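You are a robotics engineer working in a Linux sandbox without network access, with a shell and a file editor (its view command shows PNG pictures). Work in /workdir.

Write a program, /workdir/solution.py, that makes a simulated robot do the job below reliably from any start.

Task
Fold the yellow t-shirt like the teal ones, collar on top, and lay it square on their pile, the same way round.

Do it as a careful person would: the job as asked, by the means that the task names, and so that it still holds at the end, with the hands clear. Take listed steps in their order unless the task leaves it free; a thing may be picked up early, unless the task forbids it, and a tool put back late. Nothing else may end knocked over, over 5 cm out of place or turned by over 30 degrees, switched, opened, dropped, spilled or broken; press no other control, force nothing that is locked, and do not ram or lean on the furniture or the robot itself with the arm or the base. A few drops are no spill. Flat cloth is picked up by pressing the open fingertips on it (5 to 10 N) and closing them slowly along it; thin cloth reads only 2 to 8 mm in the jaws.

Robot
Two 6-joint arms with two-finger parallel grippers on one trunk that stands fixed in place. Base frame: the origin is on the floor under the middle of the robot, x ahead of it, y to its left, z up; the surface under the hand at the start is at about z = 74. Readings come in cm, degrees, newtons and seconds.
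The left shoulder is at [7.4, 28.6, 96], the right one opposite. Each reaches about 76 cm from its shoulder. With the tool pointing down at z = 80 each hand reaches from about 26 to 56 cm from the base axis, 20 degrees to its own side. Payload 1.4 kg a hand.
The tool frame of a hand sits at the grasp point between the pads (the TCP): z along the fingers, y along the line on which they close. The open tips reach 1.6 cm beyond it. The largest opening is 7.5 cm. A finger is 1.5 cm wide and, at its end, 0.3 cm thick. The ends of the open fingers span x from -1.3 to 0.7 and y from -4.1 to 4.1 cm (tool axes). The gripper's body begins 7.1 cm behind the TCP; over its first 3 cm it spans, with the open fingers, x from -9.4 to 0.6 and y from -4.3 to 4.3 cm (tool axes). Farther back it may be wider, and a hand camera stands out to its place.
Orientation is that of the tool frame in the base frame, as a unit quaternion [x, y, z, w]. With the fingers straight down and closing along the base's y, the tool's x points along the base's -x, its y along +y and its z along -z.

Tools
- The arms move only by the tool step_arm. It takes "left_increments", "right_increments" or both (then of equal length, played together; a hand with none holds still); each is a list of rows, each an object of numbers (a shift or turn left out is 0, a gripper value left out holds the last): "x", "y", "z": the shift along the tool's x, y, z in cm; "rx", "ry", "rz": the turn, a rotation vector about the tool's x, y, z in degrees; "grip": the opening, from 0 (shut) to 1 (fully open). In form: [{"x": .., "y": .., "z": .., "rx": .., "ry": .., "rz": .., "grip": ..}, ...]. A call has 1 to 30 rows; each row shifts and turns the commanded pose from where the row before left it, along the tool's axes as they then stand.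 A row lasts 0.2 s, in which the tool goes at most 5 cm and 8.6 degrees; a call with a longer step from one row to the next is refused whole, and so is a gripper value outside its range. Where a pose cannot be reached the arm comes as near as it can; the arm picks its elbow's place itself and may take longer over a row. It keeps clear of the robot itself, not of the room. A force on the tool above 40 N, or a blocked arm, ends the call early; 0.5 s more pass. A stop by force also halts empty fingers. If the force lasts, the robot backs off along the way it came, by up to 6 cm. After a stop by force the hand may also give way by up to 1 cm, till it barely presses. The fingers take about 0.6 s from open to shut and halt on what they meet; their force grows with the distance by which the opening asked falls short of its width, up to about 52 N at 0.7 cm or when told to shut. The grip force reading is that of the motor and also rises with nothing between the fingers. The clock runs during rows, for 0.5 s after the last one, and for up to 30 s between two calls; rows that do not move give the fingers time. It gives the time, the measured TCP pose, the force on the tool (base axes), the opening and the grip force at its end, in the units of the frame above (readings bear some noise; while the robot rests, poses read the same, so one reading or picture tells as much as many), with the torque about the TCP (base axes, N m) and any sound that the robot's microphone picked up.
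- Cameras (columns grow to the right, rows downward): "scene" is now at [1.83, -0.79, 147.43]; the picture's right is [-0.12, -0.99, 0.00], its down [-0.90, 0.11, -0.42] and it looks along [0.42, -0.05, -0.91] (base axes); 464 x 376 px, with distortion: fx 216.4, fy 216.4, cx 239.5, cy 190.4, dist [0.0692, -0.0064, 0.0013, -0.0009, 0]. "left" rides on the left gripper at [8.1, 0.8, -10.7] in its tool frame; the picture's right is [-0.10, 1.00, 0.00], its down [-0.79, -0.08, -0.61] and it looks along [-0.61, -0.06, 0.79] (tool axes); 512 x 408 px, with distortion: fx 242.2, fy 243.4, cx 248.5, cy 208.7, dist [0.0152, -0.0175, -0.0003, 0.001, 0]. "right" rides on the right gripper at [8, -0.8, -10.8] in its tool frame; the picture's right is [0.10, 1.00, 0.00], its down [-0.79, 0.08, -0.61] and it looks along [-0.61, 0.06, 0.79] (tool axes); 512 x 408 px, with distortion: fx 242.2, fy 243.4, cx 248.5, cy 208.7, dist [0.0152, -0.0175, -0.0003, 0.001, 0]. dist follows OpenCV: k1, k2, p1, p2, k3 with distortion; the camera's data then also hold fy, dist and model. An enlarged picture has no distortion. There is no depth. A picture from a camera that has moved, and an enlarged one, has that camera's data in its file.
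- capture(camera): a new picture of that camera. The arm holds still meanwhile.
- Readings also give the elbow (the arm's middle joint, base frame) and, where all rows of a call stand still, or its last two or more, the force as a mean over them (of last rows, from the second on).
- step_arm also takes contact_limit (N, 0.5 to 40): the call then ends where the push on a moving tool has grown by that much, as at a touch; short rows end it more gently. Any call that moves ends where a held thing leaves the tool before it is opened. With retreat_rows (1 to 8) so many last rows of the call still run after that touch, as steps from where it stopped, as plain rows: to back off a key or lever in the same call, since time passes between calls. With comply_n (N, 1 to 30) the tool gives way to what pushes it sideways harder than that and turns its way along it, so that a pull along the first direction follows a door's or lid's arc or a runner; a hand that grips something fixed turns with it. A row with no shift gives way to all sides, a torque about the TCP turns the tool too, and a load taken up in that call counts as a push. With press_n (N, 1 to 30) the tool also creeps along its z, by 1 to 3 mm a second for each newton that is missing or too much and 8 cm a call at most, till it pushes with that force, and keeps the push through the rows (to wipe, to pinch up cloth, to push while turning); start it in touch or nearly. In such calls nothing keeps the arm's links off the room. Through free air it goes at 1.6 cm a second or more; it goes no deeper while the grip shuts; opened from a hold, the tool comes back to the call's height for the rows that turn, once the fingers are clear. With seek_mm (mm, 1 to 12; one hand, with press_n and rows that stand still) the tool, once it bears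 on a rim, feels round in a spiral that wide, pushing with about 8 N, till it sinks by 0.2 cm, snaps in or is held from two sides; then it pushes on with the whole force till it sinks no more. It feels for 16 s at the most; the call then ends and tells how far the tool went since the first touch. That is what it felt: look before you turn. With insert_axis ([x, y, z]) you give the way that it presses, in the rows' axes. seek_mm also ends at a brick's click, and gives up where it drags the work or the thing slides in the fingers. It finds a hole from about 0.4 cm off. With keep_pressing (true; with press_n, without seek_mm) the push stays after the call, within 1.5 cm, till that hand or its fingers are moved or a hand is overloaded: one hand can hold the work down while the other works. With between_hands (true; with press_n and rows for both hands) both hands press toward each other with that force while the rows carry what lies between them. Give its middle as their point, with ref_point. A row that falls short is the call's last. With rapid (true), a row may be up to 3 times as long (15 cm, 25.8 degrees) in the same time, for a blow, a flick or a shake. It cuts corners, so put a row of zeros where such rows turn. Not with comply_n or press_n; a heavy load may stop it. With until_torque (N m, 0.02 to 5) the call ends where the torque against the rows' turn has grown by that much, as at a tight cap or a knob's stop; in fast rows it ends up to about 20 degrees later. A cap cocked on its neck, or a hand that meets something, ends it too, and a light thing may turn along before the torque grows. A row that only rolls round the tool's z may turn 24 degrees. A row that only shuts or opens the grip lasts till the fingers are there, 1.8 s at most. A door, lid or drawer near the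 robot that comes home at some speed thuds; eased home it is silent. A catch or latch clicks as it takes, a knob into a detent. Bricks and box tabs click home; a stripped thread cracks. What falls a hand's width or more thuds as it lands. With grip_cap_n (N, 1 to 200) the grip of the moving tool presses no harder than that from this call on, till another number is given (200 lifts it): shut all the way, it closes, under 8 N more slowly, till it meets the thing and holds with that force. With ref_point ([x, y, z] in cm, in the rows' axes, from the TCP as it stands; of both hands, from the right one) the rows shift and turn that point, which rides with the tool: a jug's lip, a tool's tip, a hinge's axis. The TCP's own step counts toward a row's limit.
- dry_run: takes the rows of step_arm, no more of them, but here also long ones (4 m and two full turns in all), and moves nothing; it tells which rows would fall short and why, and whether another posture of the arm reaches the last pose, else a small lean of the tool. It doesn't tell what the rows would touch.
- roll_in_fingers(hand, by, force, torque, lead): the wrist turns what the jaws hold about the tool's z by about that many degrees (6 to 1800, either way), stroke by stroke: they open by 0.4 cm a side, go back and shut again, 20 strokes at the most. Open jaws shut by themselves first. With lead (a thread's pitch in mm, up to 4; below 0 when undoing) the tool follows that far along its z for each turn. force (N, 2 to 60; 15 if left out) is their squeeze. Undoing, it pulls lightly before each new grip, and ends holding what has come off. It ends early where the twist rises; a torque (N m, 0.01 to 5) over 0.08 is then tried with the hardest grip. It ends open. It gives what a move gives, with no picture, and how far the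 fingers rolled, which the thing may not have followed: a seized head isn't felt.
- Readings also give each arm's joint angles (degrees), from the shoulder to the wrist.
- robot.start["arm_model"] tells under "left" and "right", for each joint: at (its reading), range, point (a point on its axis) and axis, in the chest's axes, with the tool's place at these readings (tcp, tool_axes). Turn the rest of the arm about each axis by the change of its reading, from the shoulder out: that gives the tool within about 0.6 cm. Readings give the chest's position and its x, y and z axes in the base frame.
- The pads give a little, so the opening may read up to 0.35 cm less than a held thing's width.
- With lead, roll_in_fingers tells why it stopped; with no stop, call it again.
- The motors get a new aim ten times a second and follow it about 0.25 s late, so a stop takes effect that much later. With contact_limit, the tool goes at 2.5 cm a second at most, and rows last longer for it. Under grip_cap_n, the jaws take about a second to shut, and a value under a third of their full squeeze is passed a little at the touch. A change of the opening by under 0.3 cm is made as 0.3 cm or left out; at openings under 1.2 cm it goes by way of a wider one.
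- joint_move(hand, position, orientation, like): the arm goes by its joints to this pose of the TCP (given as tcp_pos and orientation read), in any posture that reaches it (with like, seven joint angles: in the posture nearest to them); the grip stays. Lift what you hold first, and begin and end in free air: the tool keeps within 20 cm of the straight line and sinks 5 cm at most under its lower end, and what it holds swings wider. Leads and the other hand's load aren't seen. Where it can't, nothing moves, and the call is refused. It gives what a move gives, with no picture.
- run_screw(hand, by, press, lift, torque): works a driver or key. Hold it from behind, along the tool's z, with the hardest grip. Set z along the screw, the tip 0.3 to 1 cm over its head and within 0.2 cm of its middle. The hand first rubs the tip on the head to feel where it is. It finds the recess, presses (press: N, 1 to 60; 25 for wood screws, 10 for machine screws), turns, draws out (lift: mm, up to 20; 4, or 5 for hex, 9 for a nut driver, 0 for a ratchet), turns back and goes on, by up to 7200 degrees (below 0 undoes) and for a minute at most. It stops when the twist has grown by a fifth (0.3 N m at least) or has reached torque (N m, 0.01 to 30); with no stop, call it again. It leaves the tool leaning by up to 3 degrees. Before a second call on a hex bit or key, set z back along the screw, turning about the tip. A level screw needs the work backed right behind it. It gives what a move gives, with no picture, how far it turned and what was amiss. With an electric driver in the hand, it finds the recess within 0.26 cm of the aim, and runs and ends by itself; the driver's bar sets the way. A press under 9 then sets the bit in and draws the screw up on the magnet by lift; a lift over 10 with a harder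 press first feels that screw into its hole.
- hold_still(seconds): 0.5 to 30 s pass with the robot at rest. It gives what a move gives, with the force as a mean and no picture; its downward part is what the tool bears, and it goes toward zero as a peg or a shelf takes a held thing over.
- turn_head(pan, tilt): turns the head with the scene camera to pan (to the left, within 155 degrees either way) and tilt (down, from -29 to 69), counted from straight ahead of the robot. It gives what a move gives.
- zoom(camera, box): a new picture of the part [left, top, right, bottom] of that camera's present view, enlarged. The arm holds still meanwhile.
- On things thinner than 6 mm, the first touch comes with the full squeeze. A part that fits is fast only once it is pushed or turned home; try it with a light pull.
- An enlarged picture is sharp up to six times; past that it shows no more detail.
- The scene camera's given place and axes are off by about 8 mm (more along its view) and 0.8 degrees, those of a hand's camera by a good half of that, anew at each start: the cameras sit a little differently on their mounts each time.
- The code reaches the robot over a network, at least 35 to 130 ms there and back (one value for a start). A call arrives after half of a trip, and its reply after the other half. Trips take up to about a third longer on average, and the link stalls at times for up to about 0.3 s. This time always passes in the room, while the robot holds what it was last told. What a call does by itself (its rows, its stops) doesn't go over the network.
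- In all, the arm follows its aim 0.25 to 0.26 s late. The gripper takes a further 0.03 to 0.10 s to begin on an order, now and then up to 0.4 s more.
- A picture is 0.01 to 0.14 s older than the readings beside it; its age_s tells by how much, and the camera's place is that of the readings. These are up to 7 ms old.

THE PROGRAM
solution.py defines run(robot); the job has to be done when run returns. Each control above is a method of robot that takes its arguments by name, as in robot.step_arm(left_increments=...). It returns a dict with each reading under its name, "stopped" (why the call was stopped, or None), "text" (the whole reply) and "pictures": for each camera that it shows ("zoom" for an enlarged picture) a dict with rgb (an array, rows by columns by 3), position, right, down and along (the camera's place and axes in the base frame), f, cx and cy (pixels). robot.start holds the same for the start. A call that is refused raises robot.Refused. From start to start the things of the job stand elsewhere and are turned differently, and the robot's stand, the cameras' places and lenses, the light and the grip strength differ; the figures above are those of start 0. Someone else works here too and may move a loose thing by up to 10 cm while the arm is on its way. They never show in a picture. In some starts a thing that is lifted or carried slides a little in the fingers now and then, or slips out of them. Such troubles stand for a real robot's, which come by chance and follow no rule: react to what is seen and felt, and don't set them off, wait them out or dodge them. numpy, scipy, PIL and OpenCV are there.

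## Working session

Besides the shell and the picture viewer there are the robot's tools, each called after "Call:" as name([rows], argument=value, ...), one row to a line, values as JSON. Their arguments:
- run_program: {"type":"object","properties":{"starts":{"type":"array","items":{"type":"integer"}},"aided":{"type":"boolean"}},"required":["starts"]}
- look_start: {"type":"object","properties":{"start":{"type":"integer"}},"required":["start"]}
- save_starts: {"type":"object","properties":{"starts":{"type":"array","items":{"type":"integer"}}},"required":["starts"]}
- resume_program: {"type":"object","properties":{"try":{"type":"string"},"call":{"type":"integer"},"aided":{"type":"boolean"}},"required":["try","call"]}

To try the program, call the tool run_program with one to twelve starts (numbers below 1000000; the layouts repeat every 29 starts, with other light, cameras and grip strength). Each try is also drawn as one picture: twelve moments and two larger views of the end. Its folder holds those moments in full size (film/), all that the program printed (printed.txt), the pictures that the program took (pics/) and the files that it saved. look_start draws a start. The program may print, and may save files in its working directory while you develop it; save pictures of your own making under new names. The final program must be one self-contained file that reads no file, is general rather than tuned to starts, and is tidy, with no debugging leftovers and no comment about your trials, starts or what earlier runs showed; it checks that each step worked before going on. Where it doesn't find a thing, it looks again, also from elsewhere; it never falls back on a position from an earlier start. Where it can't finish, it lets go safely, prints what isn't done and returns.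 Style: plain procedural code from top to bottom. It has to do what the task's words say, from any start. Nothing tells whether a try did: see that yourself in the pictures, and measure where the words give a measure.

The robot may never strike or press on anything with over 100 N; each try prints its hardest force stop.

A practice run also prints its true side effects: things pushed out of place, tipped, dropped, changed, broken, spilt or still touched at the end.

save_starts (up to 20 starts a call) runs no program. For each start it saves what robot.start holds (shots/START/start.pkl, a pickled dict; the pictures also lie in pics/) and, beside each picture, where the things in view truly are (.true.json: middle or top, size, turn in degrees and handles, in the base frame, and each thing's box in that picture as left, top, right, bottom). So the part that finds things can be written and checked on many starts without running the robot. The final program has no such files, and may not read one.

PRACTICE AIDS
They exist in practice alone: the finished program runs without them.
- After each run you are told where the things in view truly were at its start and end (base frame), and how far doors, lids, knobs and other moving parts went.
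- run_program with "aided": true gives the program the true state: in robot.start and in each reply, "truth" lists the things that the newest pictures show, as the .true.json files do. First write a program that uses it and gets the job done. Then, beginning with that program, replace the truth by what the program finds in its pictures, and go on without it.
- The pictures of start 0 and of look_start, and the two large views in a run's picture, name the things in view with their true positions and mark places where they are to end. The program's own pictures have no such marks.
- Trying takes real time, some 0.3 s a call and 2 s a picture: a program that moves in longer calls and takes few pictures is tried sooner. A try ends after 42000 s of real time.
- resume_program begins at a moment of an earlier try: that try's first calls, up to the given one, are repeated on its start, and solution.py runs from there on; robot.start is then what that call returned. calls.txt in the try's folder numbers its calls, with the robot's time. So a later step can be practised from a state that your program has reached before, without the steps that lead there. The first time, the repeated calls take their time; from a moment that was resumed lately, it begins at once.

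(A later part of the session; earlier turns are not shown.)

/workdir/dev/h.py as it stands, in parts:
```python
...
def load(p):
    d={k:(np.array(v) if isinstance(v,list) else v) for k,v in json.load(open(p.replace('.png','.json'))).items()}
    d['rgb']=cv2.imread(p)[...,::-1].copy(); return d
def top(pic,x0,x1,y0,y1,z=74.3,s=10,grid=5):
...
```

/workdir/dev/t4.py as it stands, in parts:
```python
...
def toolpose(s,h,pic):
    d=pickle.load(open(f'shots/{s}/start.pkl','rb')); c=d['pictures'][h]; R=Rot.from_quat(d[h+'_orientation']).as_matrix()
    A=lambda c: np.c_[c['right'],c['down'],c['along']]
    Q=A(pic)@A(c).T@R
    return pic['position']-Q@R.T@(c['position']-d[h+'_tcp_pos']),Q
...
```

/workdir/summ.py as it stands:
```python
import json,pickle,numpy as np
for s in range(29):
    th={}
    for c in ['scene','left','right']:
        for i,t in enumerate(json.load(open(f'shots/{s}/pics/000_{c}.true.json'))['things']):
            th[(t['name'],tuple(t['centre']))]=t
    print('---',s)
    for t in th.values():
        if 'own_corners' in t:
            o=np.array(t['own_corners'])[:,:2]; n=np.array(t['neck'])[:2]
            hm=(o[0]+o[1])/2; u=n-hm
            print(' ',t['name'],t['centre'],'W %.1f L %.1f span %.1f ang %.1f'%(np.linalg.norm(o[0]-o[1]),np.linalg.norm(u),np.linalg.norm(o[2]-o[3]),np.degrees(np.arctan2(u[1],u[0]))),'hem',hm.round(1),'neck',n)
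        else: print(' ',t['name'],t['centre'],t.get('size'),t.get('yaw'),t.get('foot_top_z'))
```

```bash
cd /workdir; cat src/xp.py src/x8.py src/x7.py src/x5.py; cat mk.sh v.sh
```

```text
def on_readings(poses):
    return {hand: (tip - state["offset"][hand], axes) for hand, (tip, axes) in poses.items()}

def pinch(mask, grips, opening=3.5, bite=2.8, height=0.5):
    """grips: hand -> (point on the edge, inward direction, axes)"""
    spots = {hand: (edge + inward * (bite - opening / 2), axes) for hand, (edge, inward, axes) in grips.items()}
    play(route([shifted(on_readings(spots), 4.5 * UP)], opening, step=4.6))
    for hand in grips:
        locate_hand(hand, mask, height=height)
    down = {hand: (tip + (0.3 + abs(axes[2, 0])) * UP, axes) for hand, (tip, axes) in on_readings(spots).items()}
    play(route([shifted(down, 2 * UP), down], step=1.5))
    for _ in range(3):
        before = {hand: measured(hand)[0][2] for hand in grips}
        play({hand: [pose] * 3 for hand, pose in aims(grips).items()}, press_n=7)
        if all(reading(hand, "wrist_force")[2] > 4 or before[hand] - measured(hand)[0][2] < 0.1 for hand in grips):
            break
    cap(*grips)
    count = int((opening - 1) / 0.75)
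    gaps = [*np.linspace(opening, 1.0, count + 1)[1:], 0.0]
    play({hand: [(tip + grips[hand][1] * (opening - gap) / 2, axes, gap) for gap in gaps] for hand, (tip, axes) in aims(grips).items()}, press_n=7)
    cap(*grips)

def finalview(pile):
    play(route([{'right':within_reach('right',place(pile,-4,0,21),tool(0))}],7.5,step=4.6)); 
    state['robot'].zoom(camera='right',box=[90,0,390,240]); truth()
def drag(pile,lift=7,lean=55,end=-8):
    P=lambda v,z,lean: {'right':within_reach('right',place(pile,-.5,v,z),tool(pile[1],lean,pile[1]+90))}
    paths=route([P(20,3,lean),P(11,lift,lean),P(3,lift,lean)],step=2.5); feasible(paths); play(paths)
    zoom_on([36,-40],20); cap('right'); truth()
    paths=route([P(-4,6,lean),P(end,5.5,lean)],step=2); feasible(paths); play(paths)
    zoom_on([36,-48],20); cap('right'); truth()
    p,R=state['aim']['right']; d=unit(pile[1]-90)
    play({'right':[(*within_reach('right',p+a*d+b*UP,R),3.0) for a,b in ((.1,.2),(.2,.4),(1,.4),(2,.4),(3,.4),(4,.5),(5.5,2),(6,5),(6,8))]})
    cap('right')
    finalview(pile)
def run(robot):
    begin(robot)
    try: carry()
    except Trouble as e:
        print('trouble', e); zoom_on([40, -25], 35); cap(*HANDS)
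def fold_in_half():
    mask = shirt_map([46, 0])
    frame, length, width = square_frame(mask, 0)
    heading = frame[1]; inside = local(frame, cells(mask))
    note('strip', frame, length, width); truth()
    sides = dict(zip(("right", "left"), extent(inside, 1, 3, 6)))
    grips = {}
    for hand in HANDS:
        v = sides[hand] - 2.2 * SIDE[hand]
        u = extent(inside, 0, v + .4*SIDE[hand], v + 1.2*SIDE[hand])[0]
        inward = heading - 90 * SIDE[hand]
        grips[hand] = place(frame, u, v, .2), unit(heading), leaning(7,heading)@tool(inward, 21, inward)
        note(hand,u,v)
    pinch(mask, grips, opening=4.4, bite=3.3)
    start = {hand: local(frame, state["aim"][hand][0] + state["offset"][hand]) for hand in HANDS}
    def pose(hand, u, height, lean):
        return within_reach(hand, place(frame, u, start[hand][1]+.3*SIDE[hand], height) - state["offset"][hand], leaning(lean+7, heading + 180) @ grips[hand][2])
    back=21-frame[0][0]
    paths=route([{h:pose(h,3,4,-7) for h in HANDS},{h:pose(h,0,12,-7) for h in HANDS},{h:pose(h,back,15.5,-7) for h in HANDS}], step=3); feasible(paths); play(paths)
    picture = zoom_on([44, 0], 22); cap(*HANDS); truth()
    seen = local(frame, cells(ndimage.binary_opening(on_map(picture, colours(picture)["yellow"], 0.4), iterations=2)))
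    hem = extent(seen, 0, -6, 6)[1]
    fold, end = hem - 18.4, hem - 2.0
    note('hem', hem, extent(seen,1,hem-4,hem-1))
    lean=25
    span = end - fold
    paths=route([{h:pose(h,fold,span+.5,0) for h in HANDS},{h:pose(h,end-2,4.5,lean*.7) for h in HANDS},{h:pose(h,end,2.3,lean) for h in HANDS}], step=3.5)
    feasible(paths)
    play(paths); zoom_on([40, 0], 16); cap(*HANDS); truth()
    paths = {hand: [(*pose(hand, end + a, 2.3 + b, lean), 2.5) for a, b in ((0.1, 0), (0.3, 0), (1, -0.1), (2, -0.3), (3, -0.3), (3.5, 1.2), (3.5, 4), (2.5, 7))] for hand in HANDS}
    feasible(paths)
    play(paths)
    park()
    mask = shirt_map([42, 0], 15); note('packet', square_frame(mask, heading)); truth()
def carry():
    state['offset']={'left':np.array([.6,-.5,0]),'right':np.array([.7,-1,0])}; fold_in_half()

def slide(frame, goal, spots, yaws):
    def pose(hand, t):
        now = frame[0] + (goal[0] - frame[0]) * t, frame[1] + (goal[1] - frame[1]) * t
        yaw = yaws[hand] + now[1] - frame[1]
        return place(now, *spots[hand], 0.7) - state["offset"][hand], tool(yaw, 15, yaw)
    down = {hand: pose(hand, 0) for hand in spots}
    paths=route([shifted(down, 5 * UP),shifted(down, 1.5 * UP),down], 1.5, step=4.6); feasible(paths); play(paths)
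    play({hand: [p] * 3 for hand, p in aims(spots).items()}, press_n=6); cap(*HANDS)
    sunk = {hand: state["aim"][hand][0] - down[hand][0] + 0.25 * UP for hand in spots}
    count = int(max(abs(goal[1] - frame[1]) / 8, max(np.linalg.norm(pose(hand, 1)[0] - down[hand][0]) for hand in spots) / 1.1)) + 1
    paths={hand: [(pose(hand, t)[0] + sunk[hand], pose(hand, t)[1]) for t in np.arange(1, count + 1) / count * 1.05] for hand in spots}
    feasible(paths); play(paths, press_n=2); cap(*HANDS)
    play(route([shifted(aims(spots), 5 * UP)]))
def spin():
    state['offset']={'left':np.array([.6,-.5,0]),'right':np.array([.7,-1,0])}
    mask = shirt_map([46, 0])
    frame, length, width = square_frame(mask, 0); heading=frame[1]
    c=place(frame,19,0); q=np.array([44.,2,74])
    slide((c,heading),(q,-88),{'left':(-7.5,5.7),'right':(7.5,-5.7)},{'left':0,'right':90}); truth(); zoom_on([45,0],27)
    slide((q,-88),(np.array([47.,0,74]),-180),{'left':(-7.5,-5.7),'right':(7.5,5.7)},{'left':0,'right':90})
    play(route([shifted(aims(),2*UP-[5,0,0])])); park(); truth()
def fold_in_half():
    mask = shirt_map([46, 0])
    frame, length, width = square_frame(mask, 0)
    heading = frame[1]; inside = local(frame, cells(mask))
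    note('strip', frame, length, width); truth()
    sides = dict(zip(("right", "left"), extent(inside, 1, 3, 6)))
    grips = {}
    for hand in HANDS:
        v = sides[hand] - 2.9 * SIDE[hand]
        u = extent(inside, 0, v + .6*SIDE[hand], v + 1.6*SIDE[hand])[0]
        inward = heading - 90 * SIDE[hand]
        grips[hand] = place(frame, u, v, .2), unit(heading), leaning(7,heading)@tool(inward, 22, inward)
    pinch(mask, grips, opening=4.6, bite=3.7)
    start = {hand: local(frame, state["aim"][hand][0] + state["offset"][hand]) for hand in HANDS}
    def pose(hand, u, height, lean):
        return within_reach(hand, place(frame, u, start[hand][1], height) - state["offset"][hand], leaning(lean+7, heading + 180) @ grips[hand][2])
    play(route([{h:pose(h,4,4,-7) for h in HANDS},{h:pose(h,4,18,0) for h in HANDS}], step=3))
    picture = zoom_on([44, 0], 22); cap(*HANDS); truth()
    t=[t for t in state['reading']['truth'] if 'neck' in t][0]
    collar=local(frame,np.mean(t['own_corners'][:2],0))[0]+2.2
    fold, end = collar - 20.3, collar - 4.5
    note('collar', collar)
    lean=25
    span = end - fold
    paths = {}
    for hand in HANDS:
        paths[hand] = line(state["aim"][hand], pose(hand, fold, span + 1.5, 0), 3)
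        for t in np.arange(1, 9) / 8:
            u = fold + span * (np.sin(np.pi * t / 2) + t) / 2
            paths[hand].append(pose(hand, u, 2.5 + (span - 1.0) * (np.cos(np.pi * t / 2) + 1 - t) / 2, lean * t * t))
    feasible(paths)
    play(paths); zoom_on([44, 0], 22); cap(*HANDS); truth()
    paths = {hand: [(*pose(hand, end + a, 2.5 + b, lean), 2.5) for a, b in ((0.1, 0), (0.3, 0), (1, -0.1), (2, -0.3), (3, -0.3), (3.5, 1.2), (3.5, 4), (2.5, 7))] for hand in HANDS}
    feasible(paths)
    play(paths)
    play(route([shifted(aims(), 2 * UP - 6 * unit(heading))]))
    park()
    mask = shirt_map([46, 0], 18); note('packet', square_frame(mask, heading)); truth()
def carry():
    state['offset']={'left':np.array([.6,-.5,0]),'right':np.array([.7,-1,0])}; fold_in_half()
def carry():
    mask = shirt_map([44, 0], 18)
    frame, length, width = square_frame(mask, 0); heading=frame[1]
    pile=(np.array([32.2,-47.7]),4.0)
    c=place(frame,9,0,1.2)-[.7,-1,0]
    play(route([{'right':(c+5*UP,tool(125))},{'right':(c,tool(125))}],7.5,step=4.6))
    play({'right':[state['aim']['right']]*4},press_n=4); cap('right')
    p=state['aim']['right'][0]; q=np.array([36,-12,p[2]])
    play({'right':[(p+(q-p)*t,tool(125-180*t)) for t in np.arange(1,23)/22]},press_n=3); cap('right')
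    play(route([shifted(aims(['right']),5*UP)])); park(); truth()
    mask = shirt_map([37, -12], 18)
    frame, length, width = square_frame(mask, 0); heading=frame[1]; note(frame,length,width)
    inward=unit(heading+90)
    pinch(mask, {'right':(place(frame,10,-width/2,.2),inward,tool(heading,12,heading+90))}, opening=4.6, bite=3.7, height=0.8)
    p,R=state['aim']['right']
    play(route([{'right':(p+1.5*UP-2*inward,tool(heading,50,heading+90))}]))
    zoom_on([36,-20],20); cap('right'); truth()
    drag(pile)
cd /workdir; cat src/a_base.py src/dbg.py src/b_move.py src/c_see.py "$@" > solution.py; python3 -m py_compile solution.py
cd /workdir; date; d=$(ls -d runs/*$1 | tail -1); python3 dev/sheet.py ${2:-5} ${d#runs/}; grep -v "'size'" $d/log.txt | cut -c1-200
```

```bash
cd /workdir; ls dev; cat dev/e3.py; cat dev/lib1.py | head -150
```

```text
big.py
e1.py
e2.py
e3.py
e4.py
h.py
kin.py
lib0.py
lib1.py
mk.sh
per.py
sheet.py
t1.py
t2.py
t3.py
t4.py
vis0.py
UP=np.array([0,0,1.])
def frame():
    t=truth(); c=np.array(t['own_corners'])[:,:2]; o=(c[0]+c[1])/2; u=np.array(t['neck'][:2])-o
    return o,np.degrees(np.arctan2(u[1],u[0]))
def FF(o,ang): return lambda u,v,z: np.array([o[0],o[1],z])+unit(ang)*u+unit(ang+90)*v
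def away():
    move({'left':([33,29,88],tool(0)),'right':([33,-29,88],tool(0))},step=4.9); view([46,0],27); return truth()
def slide(o,ang,o1):
    d=o1+[20,0]-o-unit(ang)[:2]*20
    u=20+8*d[0]/np.linalg.norm(d)
    sg={'left':1,'right':-1}
    pose=lambda o,a,h,z: at(FF(o,a)(u,12*sg[h],z),tool(a-sg[h]*40,15,a-sg[h]*40))
    move({h:pose(o,ang,h,75.2) for h in HANDS},grip=.4,step=4.9)
    grip(HANDS,[None]*4,press_n=7); p0={h:S[h][0]-pose(o,ang,h,75)[0] for h in HANDS}
    n=int(np.linalg.norm(d)/1.3)+2
    play({h:[(pose(o+(o1-o)*t,ang*(1-t),h,75)[0]+p0[h],pose(o,ang*(1-t),h,75)[1],None) for t in np.arange(1,n+1)/n*1.05] for h in HANDS},'slide',press_n=3)
    cap('left');cap('right')
    shift(HANDS,UP*4)
def sidefold(o,ang,s,var):
    F=lambda u,v,z: FF(o,ang)(u,v*s,z)
    T=lambda yaw,lean=0,tw=0: tool(ang+s*yaw,lean,ang+s*tw)
    far,near=('left','right') if s>0 else ('right','left')
    op=3; bite=2.2
    c=np.array([28.0,22.5]); nrm=np.array([.53,-.85])
    g=c+nrm*(bite-op/2)
    P={far:dict(tip=F(*g,75),R=T(32),creep=(F(*nrm,0)-F(0,0,0))*op/2,end=F(g[0]+.53*op/2,18.7-(g[1]-.85*op/2)+.8,75.8),R1=T([25,10][var],32,-10),H=9.5)}
    P[near]=dict(tip=F(2.2,15.1-bite+op/2,75),R=T([10,178][var]),creep=unit(ang-s*85)*op/2,end=F(2.3,6.2,75.6),R1=T([5,172][var],50,[97,90][var]),H=3.5)
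    move({far:at(F(25,21,80),T(25)),near:at(F(4,8,82),T([10,160][var]))},grip=op/7.5,step=4.9)
    move({h:at(q['tip']-q['R'][:,2]*.3,q['R']) for h,q in P.items()})
    cap('left');cap('right')
    pinch(HANDS,op,{h:q['creep'] for h,q in P.items()})
    paths={h:arc(h,q['end'],q['R1'],q['H'],14) for h,q in P.items()}
    dry(paths)
    play(paths,'arc')
    cap('left');cap('right')
    d=unit(ang-s*90)
    play({h:[(S[h][0]+d*a+UP*b,S[h][1],g) for a,b,g in((0,0,.25),(.8,0,None),(1.6,0,None),(2.4,.3,None),(3,1.5,None),(3,4,None),(3,7,None))] for h in HANDS},'release')
def half(o,ang,var):
    F=FF(o,ang); sg={'left':1,'right':-1}
    op=3.5; bite=2.5
    R={h:tool(ang-90*sg[h],28,ang-90*sg[h]) for h in HANDS}
    move({h:at(F(bite-op/2,6.5*sg[h],79),R[h]) for h in HANDS},grip=op/7.5,step=4.9)
    move({h:at(F(bite-op/2,6.3*sg[h],74.6)-R[h][:,2]*1.5,R[h]) for h in HANDS})
    cap('left');cap('right')
    pinch(HANDS,op,{h:unit(ang)*op/2 for h in HANDS},still=6)
    back=[10,6][var]
    way=np.array([(2.5,74.5),(20-back,92),(37-back,77.3)])
    paths={}
    for h in HANDS:
        a=tipof(S[h]); out=[]
        for t in np.arange(1,25)/24:
            u=np.interp(t,[0,.5,1],way[:,0]); z=74.5+2.8*t**3+17*(.5*np.sin(np.pi*t)+.5*(1-abs(2*t-1)))
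            p=a+unit(ang)*(u-2.5); p[2]=z
            Q=Rot.from_rotvec(np.radians([8,20][var]*t)*unit(ang-90)).as_matrix()@R[h]
            out.append((*at(p,Q),None))
        paths[h]=out
    dry(paths)
    play({h:p[:12] for h,p in paths.items()},'half'); view([46,0],27); cap('left');cap('right'); truth()
    play({h:p[12:] for h,p in paths.items()},'half'); view([46,0],27); cap('left');cap('right')
    d=unit(ang)
    play({h:[(S[h][0]+d*a+UP*b,S[h][1],g) for a,b,g in((0,0,.3),(.8,0,None),(1.6,0,None),(2.4,.3,None),(2.4,1.5,None),(1,4,None),(-1,6,None))] for h in HANDS},'release')
def main(robot):
    init(robot); S['scene']=robot.start['pictures']['scene']
    o,ang=frame(); var=int(o[1]>0)
    move({'left':([30,38,92],tool(0)),'right':([30,-35,92],tool(0))},step=4.9); view(o+[20,0],28); cap('scene')
    slide(o,ang,np.array([25.5,0]))
    away(); o,ang=frame()
    sidefold(o,ang,1,var)
    t=away(); c=np.array(t['own_corners'])[:,:2]; d=c[3]-c[0]
    ang=np.degrees(np.arctan2(d[1],d[0])+np.arctan2(7.95,30.6)); o=c[0]+unit(ang+90)[:2]*15.05
    sidefold(o,ang,-1,var)
    t=away(); o,ang=frame(); o=np.array(t['neck'][:2])-unit(ang)[:2]*38.2
    half(o,ang,var)
    away(); view([52,0],15)
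def run(robot):
    try: main(robot)
    except Abort as e:
        print('abort',e); view([46,0],27); cap('left'); cap('right')
TIP=np.array([-.3,0,1.6])
def at(tip,R): return (np.array(tip,float)-R@TIP,R)
def tipof(pose): return pose[0]+pose[1]@TIP
def view(c,half=25):
    pic=S['scene']; P=np.array([[c[0]+a,c[1]+b,75] for a in(-half,half) for b in(-half,half)]); uv=project(pic,P)
    lo=np.maximum(uv.min(0),0); hi=np.minimum(uv.max(0),[464,376])
    return zoom([int(lo[0]),int(lo[1]),int(hi[0]),int(hi[1])])['pictures']['zoom']
def rows_of(h,path):
    p,R=S[h]; rows=[]
    for q,Q,*g in path:
        d=R.T@(q-p); w=np.degrees(Rot.from_matrix(R.T@Q).as_rotvec())
        rows.append(dict(zip(('x','y','z','rx','ry','rz'),map(float,[*d,*w])))); p,R=q,Q
    return rows
def dry(paths,tag=''):
    note('dry',tag,S['robot'].dry_run(**{h+'_increments':rows_of(h,p) for h,p in paths.items()})['text'])
def pinch(hs,opening,creep,force=7,still=5):
    grip(hs,[None]*still,press_n=force)
    for h in hs: cap(h)
    n=int((opening-1)/.65); f=[(1-1/opening)*i/n for i in range(1,n+1)]
    play({h:[(S[h][0]+creep[h]*t*1.3,S[h][1],opening*(1-t)/7.5) for t in f]+[(S[h][0]+creep[h]*f[-1]*1.3,S[h][1],0)] for h in hs},'close',press_n=force)
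    for h in hs: cap(h)
def slerp(A,B,t): return A@Rot.from_rotvec(Rot.from_matrix(A.T@B).as_rotvec()*t).as_matrix()
def arc(h,end,R1,height,n):
    a=tipof(S[h]); R0=S[h][1]; out=[]
    for t in np.arange(1,n+1)/n:
        s=.35*t+.65*(1-np.cos(np.pi*t))/2
        p=a+(end-a)*s; p[2]=a[2]+(end[2]-a[2])*t**3+height*np.sin(np.pi*t)
        out.append((*at(p,slerp(R0,R1,t)),None))
    return out
```

```bash
cd /workdir; python3 summ.py; cat dev/h.py dev/sheet.py dev/big.py; tail -30 runs/020_start12/calls.txt; nproc; free -g
```

```text
--- 0
  yellow t-shirt [38.7, -2.0, 74.2] W 30.0 L 38.6 span 46.0 ang 3.1 hem [18.2 -3.1] neck [56.7 -1. ]
  folded teal t-shirt [31.7, -46.2, 77.0] [18.0, 19.9, 2.0] -122.0 [76.0, 78.1]
  folded teal t-shirt [30.9, -45.1, 75.0] [18.0, 19.9, 2.0] -125.0 [73.7, 76.2]
--- 1
  yellow t-shirt [50.5, 0.8, 74.2] W 30.2 L 38.5 span 46.1 ang -12.4 hem [30.4  5.1] neck [68.1 -3.1]
  folded teal t-shirt [42.3, -39.5, 77.0] [18.0, 19.9, 2.0] -100.0 [76.0, 78.1]
  folded teal t-shirt [41.6, -39.0, 75.0] [18.0, 19.9, 2.0] -102.0 [73.7, 76.2]
--- 2
  yellow t-shirt [41.2, -5.8, 74.2] W 30.1 L 38.5 span 46.1 ang 0.4 hem [20.7 -6. ] neck [59.2 -5.7]
  folded teal t-shirt [36.0, -45.9, 77.0] [18.0, 19.9, 2.0] -106.0 [76.0, 78.1]
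  folded teal t-shirt [35.2, -45.4, 75.0] [18.0, 19.9, 2.0] -109.0 [73.7, 76.2]
--- 3
  yellow t-shirt [41.1, 6.2, 74.2] W 30.2 L 38.5 span 46.1 ang -4.3 hem [20.6  7.8] neck [59.   4.9]
  folded teal t-shirt [33.9, -37.9, 77.0] [18.0, 19.9, 2.0] -111.0 [76.0, 78.1]
  folded teal t-shirt [33.1, -37.3, 75.0] [18.0, 19.9, 2.0] -114.0 [73.7, 76.2]
--- 4
  yellow t-shirt [41.0, 9.3, 74.2] W 30.1 L 38.5 span 46.0 ang -5.8 hem [20.6 11.4] neck [58.9  7.5]
  folded teal t-shirt [33.3, -35.0, 77.0] [18.0, 19.9, 2.0] -92.0 [76.0, 78.1]
  folded teal t-shirt [32.7, -34.6, 75.0] [18.0, 19.9, 2.0] -95.0 [73.7, 76.2]
--- 5
  yellow t-shirt [41.9, -0.3, 74.2] W 30.1 L 38.6 span 46.1 ang -14.6 hem [22.   4.8] neck [59.3 -4.9]
  folded teal t-shirt [31.3, -44.4, 77.0] [18.0, 19.9, 2.0] -92.0 [76.0, 78.1]
  folded teal t-shirt [30.7, -44.0, 75.0] [18.0, 19.9, 2.0] -95.0 [73.7, 76.2]
--- 6
  yellow t-shirt [50.0, -5.0, 74.2] W 30.0 L 38.5 span 46.1 ang -9.9 hem [29.8 -1.5] neck [67.7 -8.1]
  folded teal t-shirt [44.4, -46.3, 77.0] [18.0, 19.9, 2.0] -61.0 [76.0, 78.1]
  folded teal t-shirt [43.5, -46.2, 75.0] [18.0, 19.9, 2.0] -63.0 [73.7, 76.2]
--- 7
  yellow t-shirt [45.2, 4.6, 74.2] W 30.1 L 38.6 span 46.0 ang -13.4 hem [25.2  9.4] neck [62.7  0.4]
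  folded teal t-shirt [34.1, -33.6, 77.0] [18.0, 19.9, 2.0] -83.0 [76.0, 78.1]
  folded teal t-shirt [33.5, -32.9, 75.0] [18.0, 19.9, 2.0] -85.0 [73.7, 76.2]
--- 8
  yellow t-shirt [52.4, 12.9, 74.2] W 30.1 L 38.6 span 46.0 ang -6.8 hem [32.  15.4] neck [70.3 10.8]
  folded teal t-shirt [46.3, -34.0, 77.0] [18.0, 19.9, 2.0] -105.0 [76.0, 78.1]
  folded teal t-shirt [45.5, -33.4, 75.0] [18.0, 19.9, 2.0] -108.0 [73.7, 76.2]
--- 9
  yellow t-shirt [38.0, 7.5, 74.2] W 30.0 L 38.6 span 46.0 ang -3.0 hem [17.5  8.5] neck [56.   6.5]
  folded teal t-shirt [36.9, -34.3, 77.0] [18.0, 19.9, 2.0] -96.0 [76.0, 78.1]
  folded teal t-shirt [36.2, -33.7, 75.0] [18.0, 19.9, 2.0] -99.0 [73.7, 76.2]
--- 10
  yellow t-shirt [42.3, -2.4, 74.2] W 30.2 L 38.6 span 46.1 ang -3.3 hem [21.8 -1.2] neck [60.3 -3.5]
  folded teal t-shirt [26.2, -49.6, 77.0] [18.0, 19.9, 2.0] -89.0 [76.0, 78.1]
  folded teal t-shirt [25.7, -49.1, 75.0] [18.0, 19.9, 2.0] -92.0 [73.7, 76.2]
--- 11
  yellow t-shirt [52.8, 6.9, 74.2] W 30.1 L 38.5 span 46.1 ang 3.2 hem [32.4  5.8] neck [70.8  7.9]
  folded teal t-shirt [48.8, -38.6, 77.0] [18.0, 19.9, 2.0] -93.0 [76.0, 78.1]
--- 12
  yellow t-shirt [42.2, -2.3, 74.2] W 30.2 L 38.6 span 46.1 ang -0.6 hem [21.6 -2.1] neck [60.2 -2.5]
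  folded teal t-shirt [32.2, -47.7, 77.0] [18.0, 19.9, 2.0] -86.0 [76.0, 78.1]
  folded teal t-shirt [31.6, -47.3, 75.0] [18.0, 19.9, 2.0] -89.0 [73.7, 76.2]
--- 13
  yellow t-shirt [39.5, -7.4, 74.2] W 30.1 L 38.5 span 46.0 ang -4.3 hem [19.  -5.8] neck [57.4 -8.7]
  folded teal t-shirt [38.1, -48.0, 77.0] [18.0, 19.9, 2.0] -60.0 [76.0, 78.1]
  folded teal t-shirt [37.2, -47.9, 75.0] [18.0, 19.9, 2.0] -63.0 [73.7, 76.2]
--- 14
  yellow t-shirt [40.2, -8.7, 74.2] W 30.1 L 38.5 span 46.0 ang -9.6 hem [20.  -5.3] neck [ 57.9 -11.7]
  folded teal t-shirt [28.5, -54.8, 77.0] [18.0, 19.9, 2.0] -85.0 [76.0, 78.1]
  folded teal t-shirt [27.9, -54.3, 75.0] [18.0, 19.9, 2.0] -88.0 [73.7, 76.2]
--- 15
  yellow t-shirt [39.2, -10.5, 74.2] W 30.2 L 38.4 span 46.1 ang -3.7 hem [18.8 -9.2] neck [ 57.1 -11.7]
  folded teal t-shirt [38.3, -50.9, 77.0] [18.0, 19.9, 2.0] -98.0 [76.0, 78.1]
  folded teal t-shirt [37.6, -50.4, 75.0] [18.0, 19.9, 2.0] -100.0 [73.7, 76.2]
--- 16
  yellow t-shirt [46.6, 10.6, 74.2] W 30.1 L 38.5 span 46.0 ang -18.3 hem [27.2 17. ] neck [63.8  4.9]
  folded teal t-shirt [44.8, -32.7, 77.0] [18.0, 19.9, 2.0] -126.0 [76.0, 78.1]
  folded teal t-shirt [43.9, -31.6, 75.0] [18.0, 19.9, 2.0] -129.0 [73.7, 76.2]
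--- 17
  yellow t-shirt [40.9, 6.9, 74.2] W 30.1 L 38.5 span 46.0 ang -8.4 hem [20.6  9.9] neck [58.7  4.3]
  folded teal t-shirt [31.1, -40.5, 77.0] [18.0, 19.9, 2.0] -96.0 [76.0, 78.1]
  folded teal t-shirt [30.4, -40.0, 75.0] [18.0, 19.9, 2.0] -98.0 [73.7, 76.2]
--- 18
  yellow t-shirt [41.9, 11.3, 74.2] W 30.1 L 38.5 span 46.0 ang -4.3 hem [21.5 12.9] neck [59.8 10. ]
  folded teal t-shirt [41.1, -35.2, 77.0] [18.0, 19.9, 2.0] -88.0 [76.0, 78.1]
  folded teal t-shirt [40.6, -34.8, 75.0] [18.0, 19.9, 2.0] -90.0 [73.7, 76.2]
--- 19
  yellow t-shirt [42.5, -0.5, 74.2] W 30.1 L 38.5 span 46.0 ang -1.9 hem [22.   0.1] neck [60.5 -1.1]
  folded teal t-shirt [39.1, -49.9, 77.0] [18.0, 19.9, 2.0] -77.0 [76.0, 78.1]
  folded teal t-shirt [38.4, -49.2, 75.0] [18.0, 19.9, 2.0] -80.0 [73.7, 76.2]
--- 20
  yellow t-shirt [39.4, -6.8, 74.2] W 30.2 L 38.5 span 46.0 ang -8.0 hem [19.1 -3.9] neck [57.2 -9.3]
  folded teal t-shirt [37.5, -55.7, 77.0] [18.0, 19.9, 2.0] -120.0 [76.0, 78.1]
  folded teal t-shirt [36.7, -54.7, 75.0] [18.0, 19.9, 2.0] -122.0 [73.7, 76.2]
--- 21
  yellow t-shirt [39.1, -7.9, 74.2] W 30.1 L 38.5 span 46.0 ang 2.6 hem [18.6 -8.8] neck [57.1 -7.1]
  folded teal t-shirt [28.8, -51.5, 77.0] [18.0, 19.9, 2.0] -85.0 [76.0, 78.1]
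  folded teal t-shirt [28.2, -51.0, 75.0] [18.0, 19.9, 2.0] -88.0 [73.7, 76.2]
--- 22
  yellow t-shirt [39.4, 7.5, 74.2] W 30.1 L 38.4 span 46.0 ang -9.5 hem [19.2 10.8] neck [57.1  4.5]
  folded teal t-shirt [27.2, -39.6, 77.0] [18.0, 19.9, 2.0] -95.0 [76.0, 78.1]
  folded teal t-shirt [26.5, -39.1, 75.0] [18.0, 19.9, 2.0] -98.0 [73.7, 76.2]
--- 23
  yellow t-shirt [40.9, 0.1, 74.2] W 30.2 L 38.5 span 46.1 ang -10.2 hem [20.7  3.8] neck [58.6 -3.1]
  folded teal t-shirt [27.0, -42.8, 77.0] [18.0, 19.9, 2.0] -93.0 [76.0, 78.1]
  folded teal t-shirt [26.4, -42.3, 75.0] [18.0, 19.9, 2.0] -96.0 [73.7, 76.2]
--- 24
  yellow t-shirt [38.7, 7.2, 74.2] W 30.1 L 38.5 span 46.0 ang 5.8 hem [18.3  5.2] neck [56.6  9.1]
  folded teal t-shirt [31.6, -41.0, 77.0] [18.0, 19.9, 2.0] -85.0 [76.0, 78.1]
  folded teal t-shirt [31.0, -40.4, 75.0] [18.0, 19.9, 2.0] -87.0 [73.7, 76.2]
--- 25
  yellow t-shirt [51.4, 8.6, 74.2] W 30.1 L 38.5 span 46.0 ang -4.6 hem [31.  10.3] neck [69.3  7.2]
  folded teal t-shirt [44.9, -40.9, 77.0] [18.0, 19.9, 2.0] -73.0 [76.0, 78.1]
  folded teal t-shirt [44.1, -40.2, 75.0] [18.0, 19.9, 2.0] -75.0 [73.7, 76.2]
--- 26
  yellow t-shirt [40.6, 8.9, 74.2] W 30.1 L 38.5 span 46.1 ang 12.5 hem [20.6  4.5] neck [58.1 12.8]
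  folded teal t-shirt [26.3, -28.8, 77.0] [18.0, 19.9, 2.0] -87.0 [76.0, 78.1]
  folded teal t-shirt [25.7, -28.3, 75.0] [18.0, 19.9, 2.0] -90.0 [73.7, 76.2]
--- 27
  yellow t-shirt [43.2, 0.5, 74.2] W 30.1 L 38.6 span 46.0 ang 0.7 hem [22.6  0.2] neck [61.2  0.7]
--- 28
  yellow t-shirt [40.1, 0.4, 74.2] W 30.1 L 38.5 span 46.0 ang -8.4 hem [19.8  3.4] neck [57.9 -2.2]
  folded teal t-shirt [30.4, -46.1, 77.0] [18.0, 19.9, 2.0] -116.0 [76.0, 78.1]
  folded teal t-shirt [29.6, -45.5, 75.0] [18.0, 19.9, 2.0] -119.0 [73.7, 76.2]
import json,glob,os,sys
os.chdir('/workdir')
for f in ('a_base','dbg','b_move','c_see'): exec(open(f'src/{f}.py').read())
note=print
def keep(*a,**k): pass
def load(p):
    d={k:(np.array(v) if isinstance(v,list) else v) for k,v in json.load(open(p.replace('.png','.json'))).items()}
    d['rgb']=cv2.imread(p)[...,::-1].copy(); return d
def top(pic,x0,x1,y0,y1,z=74.3,s=10,grid=5):
    X,Y=np.meshgrid(x1-np.arange(int((x1-x0)*s))/s,y1-np.arange(int((y1-y0)*s))/s,indexing='ij')
    uv=project(pic,np.stack([X,Y,X*0+z],-1)).astype('f4')
    im=cv2.remap(pic['rgb'],uv[...,0],uv[...,1],cv2.INTER_CUBIC)
    if grid:
        for x in range(int(np.ceil(x0/grid))*grid,int(x1)+1,grid):
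            r=min(int((x1-x)*s),im.shape[0]-1); im[r,::4]=(0,0,255); cv2.putText(im,str(x),(0,r),0,.35,(255,0,0))
        for y in range(int(np.ceil(y0/grid))*grid,int(y1)+1,grid):
            c=min(int((y1-y)*s),im.shape[1]-1); im[::4,c]=(0,0,255); cv2.putText(im,str(y),(c,10),0,.35,(255,0,0))
    return im
import sys,glob
from PIL import Image,ImageDraw
# usage: sheet.py cols run:lo:hi[:kind] ...
cols=int(sys.argv[1]); f=[]
for a in sys.argv[2:]:
    a=a.split(':'); d=sorted(glob.glob('runs/*'+a[0]))[-1]; lo=int(a[1]) if len(a)>1 and a[1] else 1; hi=int(a[2]) if len(a)>2 and a[2] else 9999; k=a[3] if len(a)>3 else ''
    f+=[p for p in sorted(glob.glob(d+'/pics/*'+k+'.png')) if lo<=int(p.split('/')[-1].split('_')[0])<=hi]
w=min(1800//cols,600); h=w*408//512
W=Image.new('RGB',(w*cols,h*((len(f)+cols-1)//cols)))
for i,p in enumerate(f):
    im=Image.open(p).convert('RGB'); s=min(w/im.width,h/im.height)
    im=im.resize((int(im.width*s),int(im.height*s)),Image.LANCZOS); ImageDraw.Draw(im).text((3,3),p[5:].replace('/pics',''),fill=(255,0,0))
    W.paste(im,(w*(i%cols),h*(i//cols)))
W.save('pics/a.png'); print(len(f))
import sys,glob
from PIL import Image
d=sorted(glob.glob('runs/*'+sys.argv[1]))[-1]; f=[glob.glob(f'{d}/pics/{int(n):03d}_*.png')[0] for n in sys.argv[2:]]
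c=2 if len(f)<=4 else 3; w=1700//c; h=w*408//512
W=Image.new('RGB',(w*min(c,len(f)),h*((len(f)+c-1)//c)))
for i,p in enumerate(f):
    im=Image.open(p).convert('RGB'); s=min(w/im.width,h/im.height); W.paste(im.resize((int(im.width*s),int(im.height*s)),Image.LANCZOS),(w*(i%c),h*(i//c)))
W.save('pics/a.png')
67 68.1 s capture
68 69.2 s step_arm
69 70.2 s step_arm
70 73.6 s step_arm
71 73.6 s capture
72 73.7 s zoom
73 77.0 s step_arm
74 77.0 s capture
75 77.2 s capture
76 78.6 s step_arm
77 79.8 s step_arm
78 79.8 s capture
79 79.9 s capture
80 82.0 s step_arm
81 82.1 s capture
82 82.1 s capture
83 82.2 s dry_run
84 84.4 s step_arm
85 84.4 s zoom
86 84.5 s capture
87 84.6 s capture
88 84.7 s dry_run
89 87.3 s step_arm
90 87.3 s zoom
91 87.4 s capture
92 87.5 s capture
93 87.5 s dry_run
94 89.7 s step_arm
95 93.2 s step_arm
96 93.2 s zoom
2
               total        used        free      shared  buff/cache   available
Mem:               3           0           3           0           0           3
Swap:              0           0           0
```

```bash
cd /workdir; grep -l "drag" runs/*/log.txt; for d in $(grep -l "drag" runs/*/log.txt); do echo $d; ls $(dirname $d)/pics | grep png | tr '\n' ' '; echo; done
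```

```text
runs/014_start12/log.txt
runs/014_start12/log.txt
084_scene.png 085_zoom.png 089_right.png 092_right.png 095_zoom.png 097_right.png 101_right.png 103_right.png 105_zoom.png 106_right.png 110_zoom.png 111_right.png 114_zoom.png 115_right.png 117_right.png 120_zoom.png 
```

```bash
cd /workdir; cat > dev/t5.py <<'E'
exec(open('/workdir/dev/h.py').read())
ims=[]
for s in (0,6,8,11,13,16,20,26):
    st=pickle.load(open(f'shots/{s}/start.pkl','rb')); p=st['pictures']['scene']
    im=top(p,0,100,-85,55,s=3.2,grid=20); cv2.putText(im,str(s),(20,40),0,1,(255,0,0),2); ims.append(im)
W=np.vstack([np.hstack(ims[i:i+4]) for i in (0,4)])
cv2.imwrite('pics/a.png',W[...,::-1])
E
python3 dev/t5.py
```

```text
(no output)
```

View /workdir/pics/a.png

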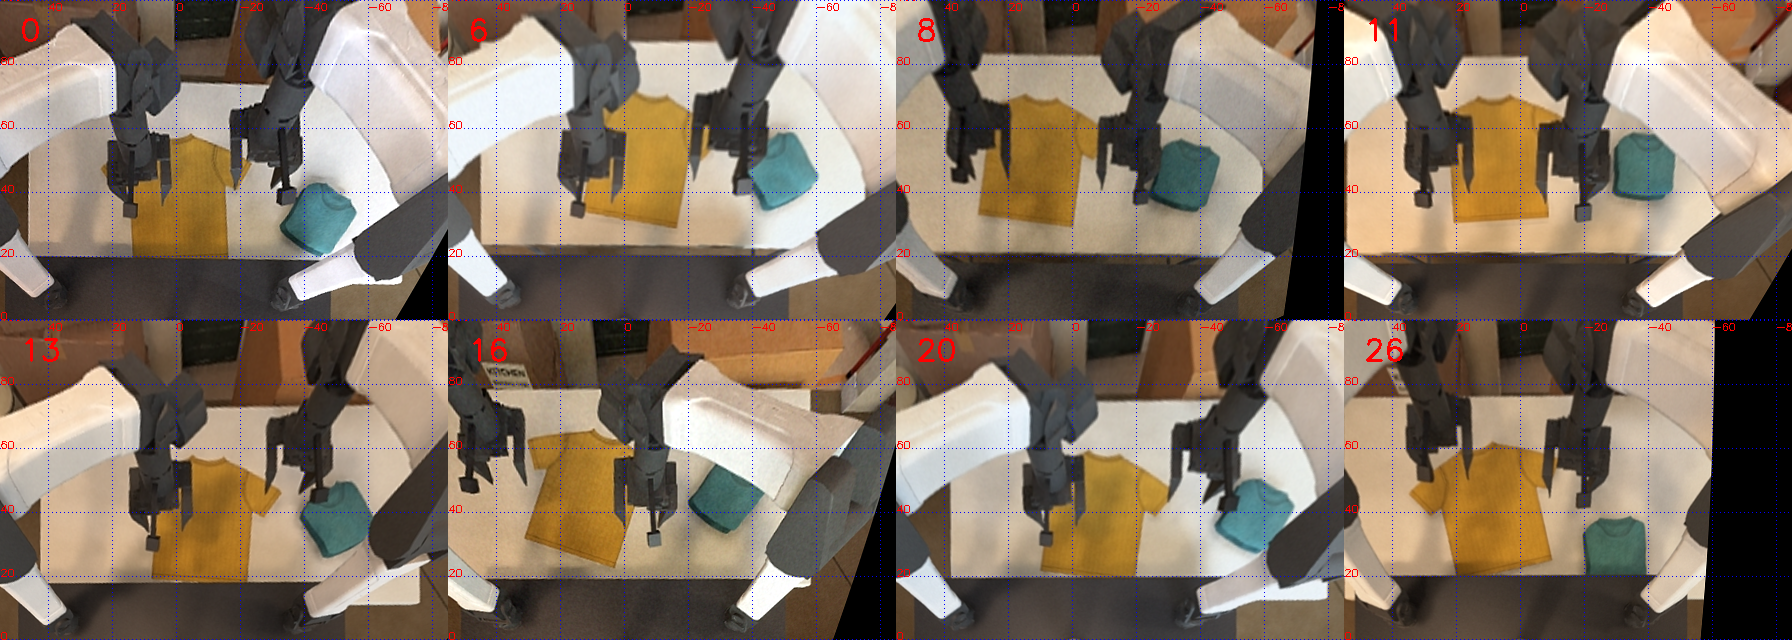

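```bash
cd /workdir; python3 dev/big.py 014_start12 105 110 111 114 115 120; grep -v "'size'" runs/014_start12/log.txt | cut -c1-220
```

```text
   32  76.0 carry r [43.75  1.12 75.35] err [0.29 0.19 0.15] 0.3deg F [1.2, 0.3, 1.6] gap 7.5 0.1 
   68  77.4 carry r [43.74  1.11 75.21] err [0.28 0.18 0.01] 0.3deg F [-1.4, -1.1, 4.9] gap 7.48 0.1 
  216  82.4 carry r [ 36.5  -11.11  74.66] err [ 0.5   0.89 -0.2 ] 2.3deg F [1.1, 2.6, 3.5] gap 7.5 0.1 
  242  83.5 carry r [ 36.35 -11.75  79.26] err [ 0.35  0.25 -0.16] 0.5deg F [-0.3, -0.3, -0.9] gap 7.5 0.0 
  249  85.8 park l [32.99 28.99 89.92] err [-0.01 -0.01 -0.08] 0.1deg F [0.3, 0.2, 0.2] gap 2.04 0.1 
  249  85.8 park r [ 33.16 -29.01  89.84] err [ 0.16 -0.01 -0.16] 0.5deg F [1.1, 0.1, -0.9] gap 7.5 0.0 
   truth {'centre': [37.4, -11.9, 75.1], 'top_z': 77.4, 'own_corners': [[27.9, -9.6, 74.7], [28.8, -15.7, 74.4], [34.0, -7.9, 75.0], [34.7, -14.0, 75.2]], 'neck': [27.5, -13.7, 74.2]}
(array([ 27.18582271, -13.18926552,  74.        ]), np.float64(6.64520881549628)) 20.596368531244856 17.852018459780936
  254  87.3 pinch r [ 38.23 -19.24  78.81] err [0.24 0.26 0.11] 0.1deg F [-1.7, 0.3, 0.2] gap 4.6 0.1 
   locate right [ 0.76 -0.23  0.44 -1.    5.59 -6.74] share 1.00 185 [-0.11 -0.11 -0.08]
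  267  88.9 pinch r [ 37.56 -19.21  74.48] err [ 0.33  0.07 -0.02] 0.2deg F [-0.1, 0.5, 0.8] gap 4.6 0.0 
  289  90.0 pinch r [ 37.5  -19.18  74.23] err [ 0.27  0.11 -0.27] 0.2deg F [1.2, -2.2, 8.6] gap 4.6 0.0 
  326  91.7 pinch r [ 37.01 -16.78  74.26] err [0.07 0.04 0.63] 0.9deg F [-1.6, -1.5, 7.7] gap 0.6 32.4 
  370  93.4 carry r [ 37.42 -18.92  75.38] err [ 0.25 -0.11  0.2 ] 0.4deg F [-1.6, -0.1, 0.3] gap 0.58 31.9 
   truth {'centre': [38.2, -12.9, 75.3], 'top_z': 78.2, 'own_corners': [[28.8, -10.1, 74.7], [29.7, -16.7, 74.5], [34.9, -8.7, 75.1], [35.3, -15.1, 75.2]], 'neck': [28.4, -14.3, 74.2]}
   dry: every row is in reach
  465  96.8 drag r [ 31.54 -44.77  81.39] err [ 0.05 -0.03  0.39] 0.3deg F [1.3, -1.4, -0.9] gap 0.54 53.3 
   truth {'centre': [33.7, -38.9, 78.4], 'top_z': 84.1, 'own_corners': [[25.1, -35.5, 74.9], [24.7, -41.1, 79.2], [31.4, -35.4, 75.0], [30.5, -40.1, 79.8]], 'neck': [24.1, -38.7, 77.0]}
   dry: every row is in reach
  530  98.9 drag r [ 32.35 -55.54  80.07] err [0.09 0.18 0.57] 1.1deg F [-1.6, 2.0, 0.8] gap 0.54 53.7 
   truth {'centre': [35.0, -48.4, 79.3], 'top_z': 83.3, 'own_corners': [[26.8, -42.8, 78.4], [25.7, -50.5, 79.1], [33.0, -43.7, 78.9], [31.6, -50.0, 79.2]], 'neck': [25.7, -46.7, 78.4]}
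  576 101.4 drag r [ 32.58 -61.59  87.86] err [-0.1   0.11  0.36] 0.4deg F [2.1, -3.1, 0.2] gap 3.04 0.1 
  580 103.1 finalview r [ 28.37 -48.05  95.29] err [ 0.16 -0.07  0.29] 0.3deg F [0.6, -0.1, 0.2] gap 7.5 0.2 
   truth {'centre': [35.0, -48.4, 79.0], 'top_z': 82.4, 'own_corners': [[26.7, -42.7, 78.4], [25.7, -50.3, 79.1], [33.0, -43.7, 78.9], [31.6, -49.9, 79.2]], 'neck': [25.7, -46.6, 78.3]}
```

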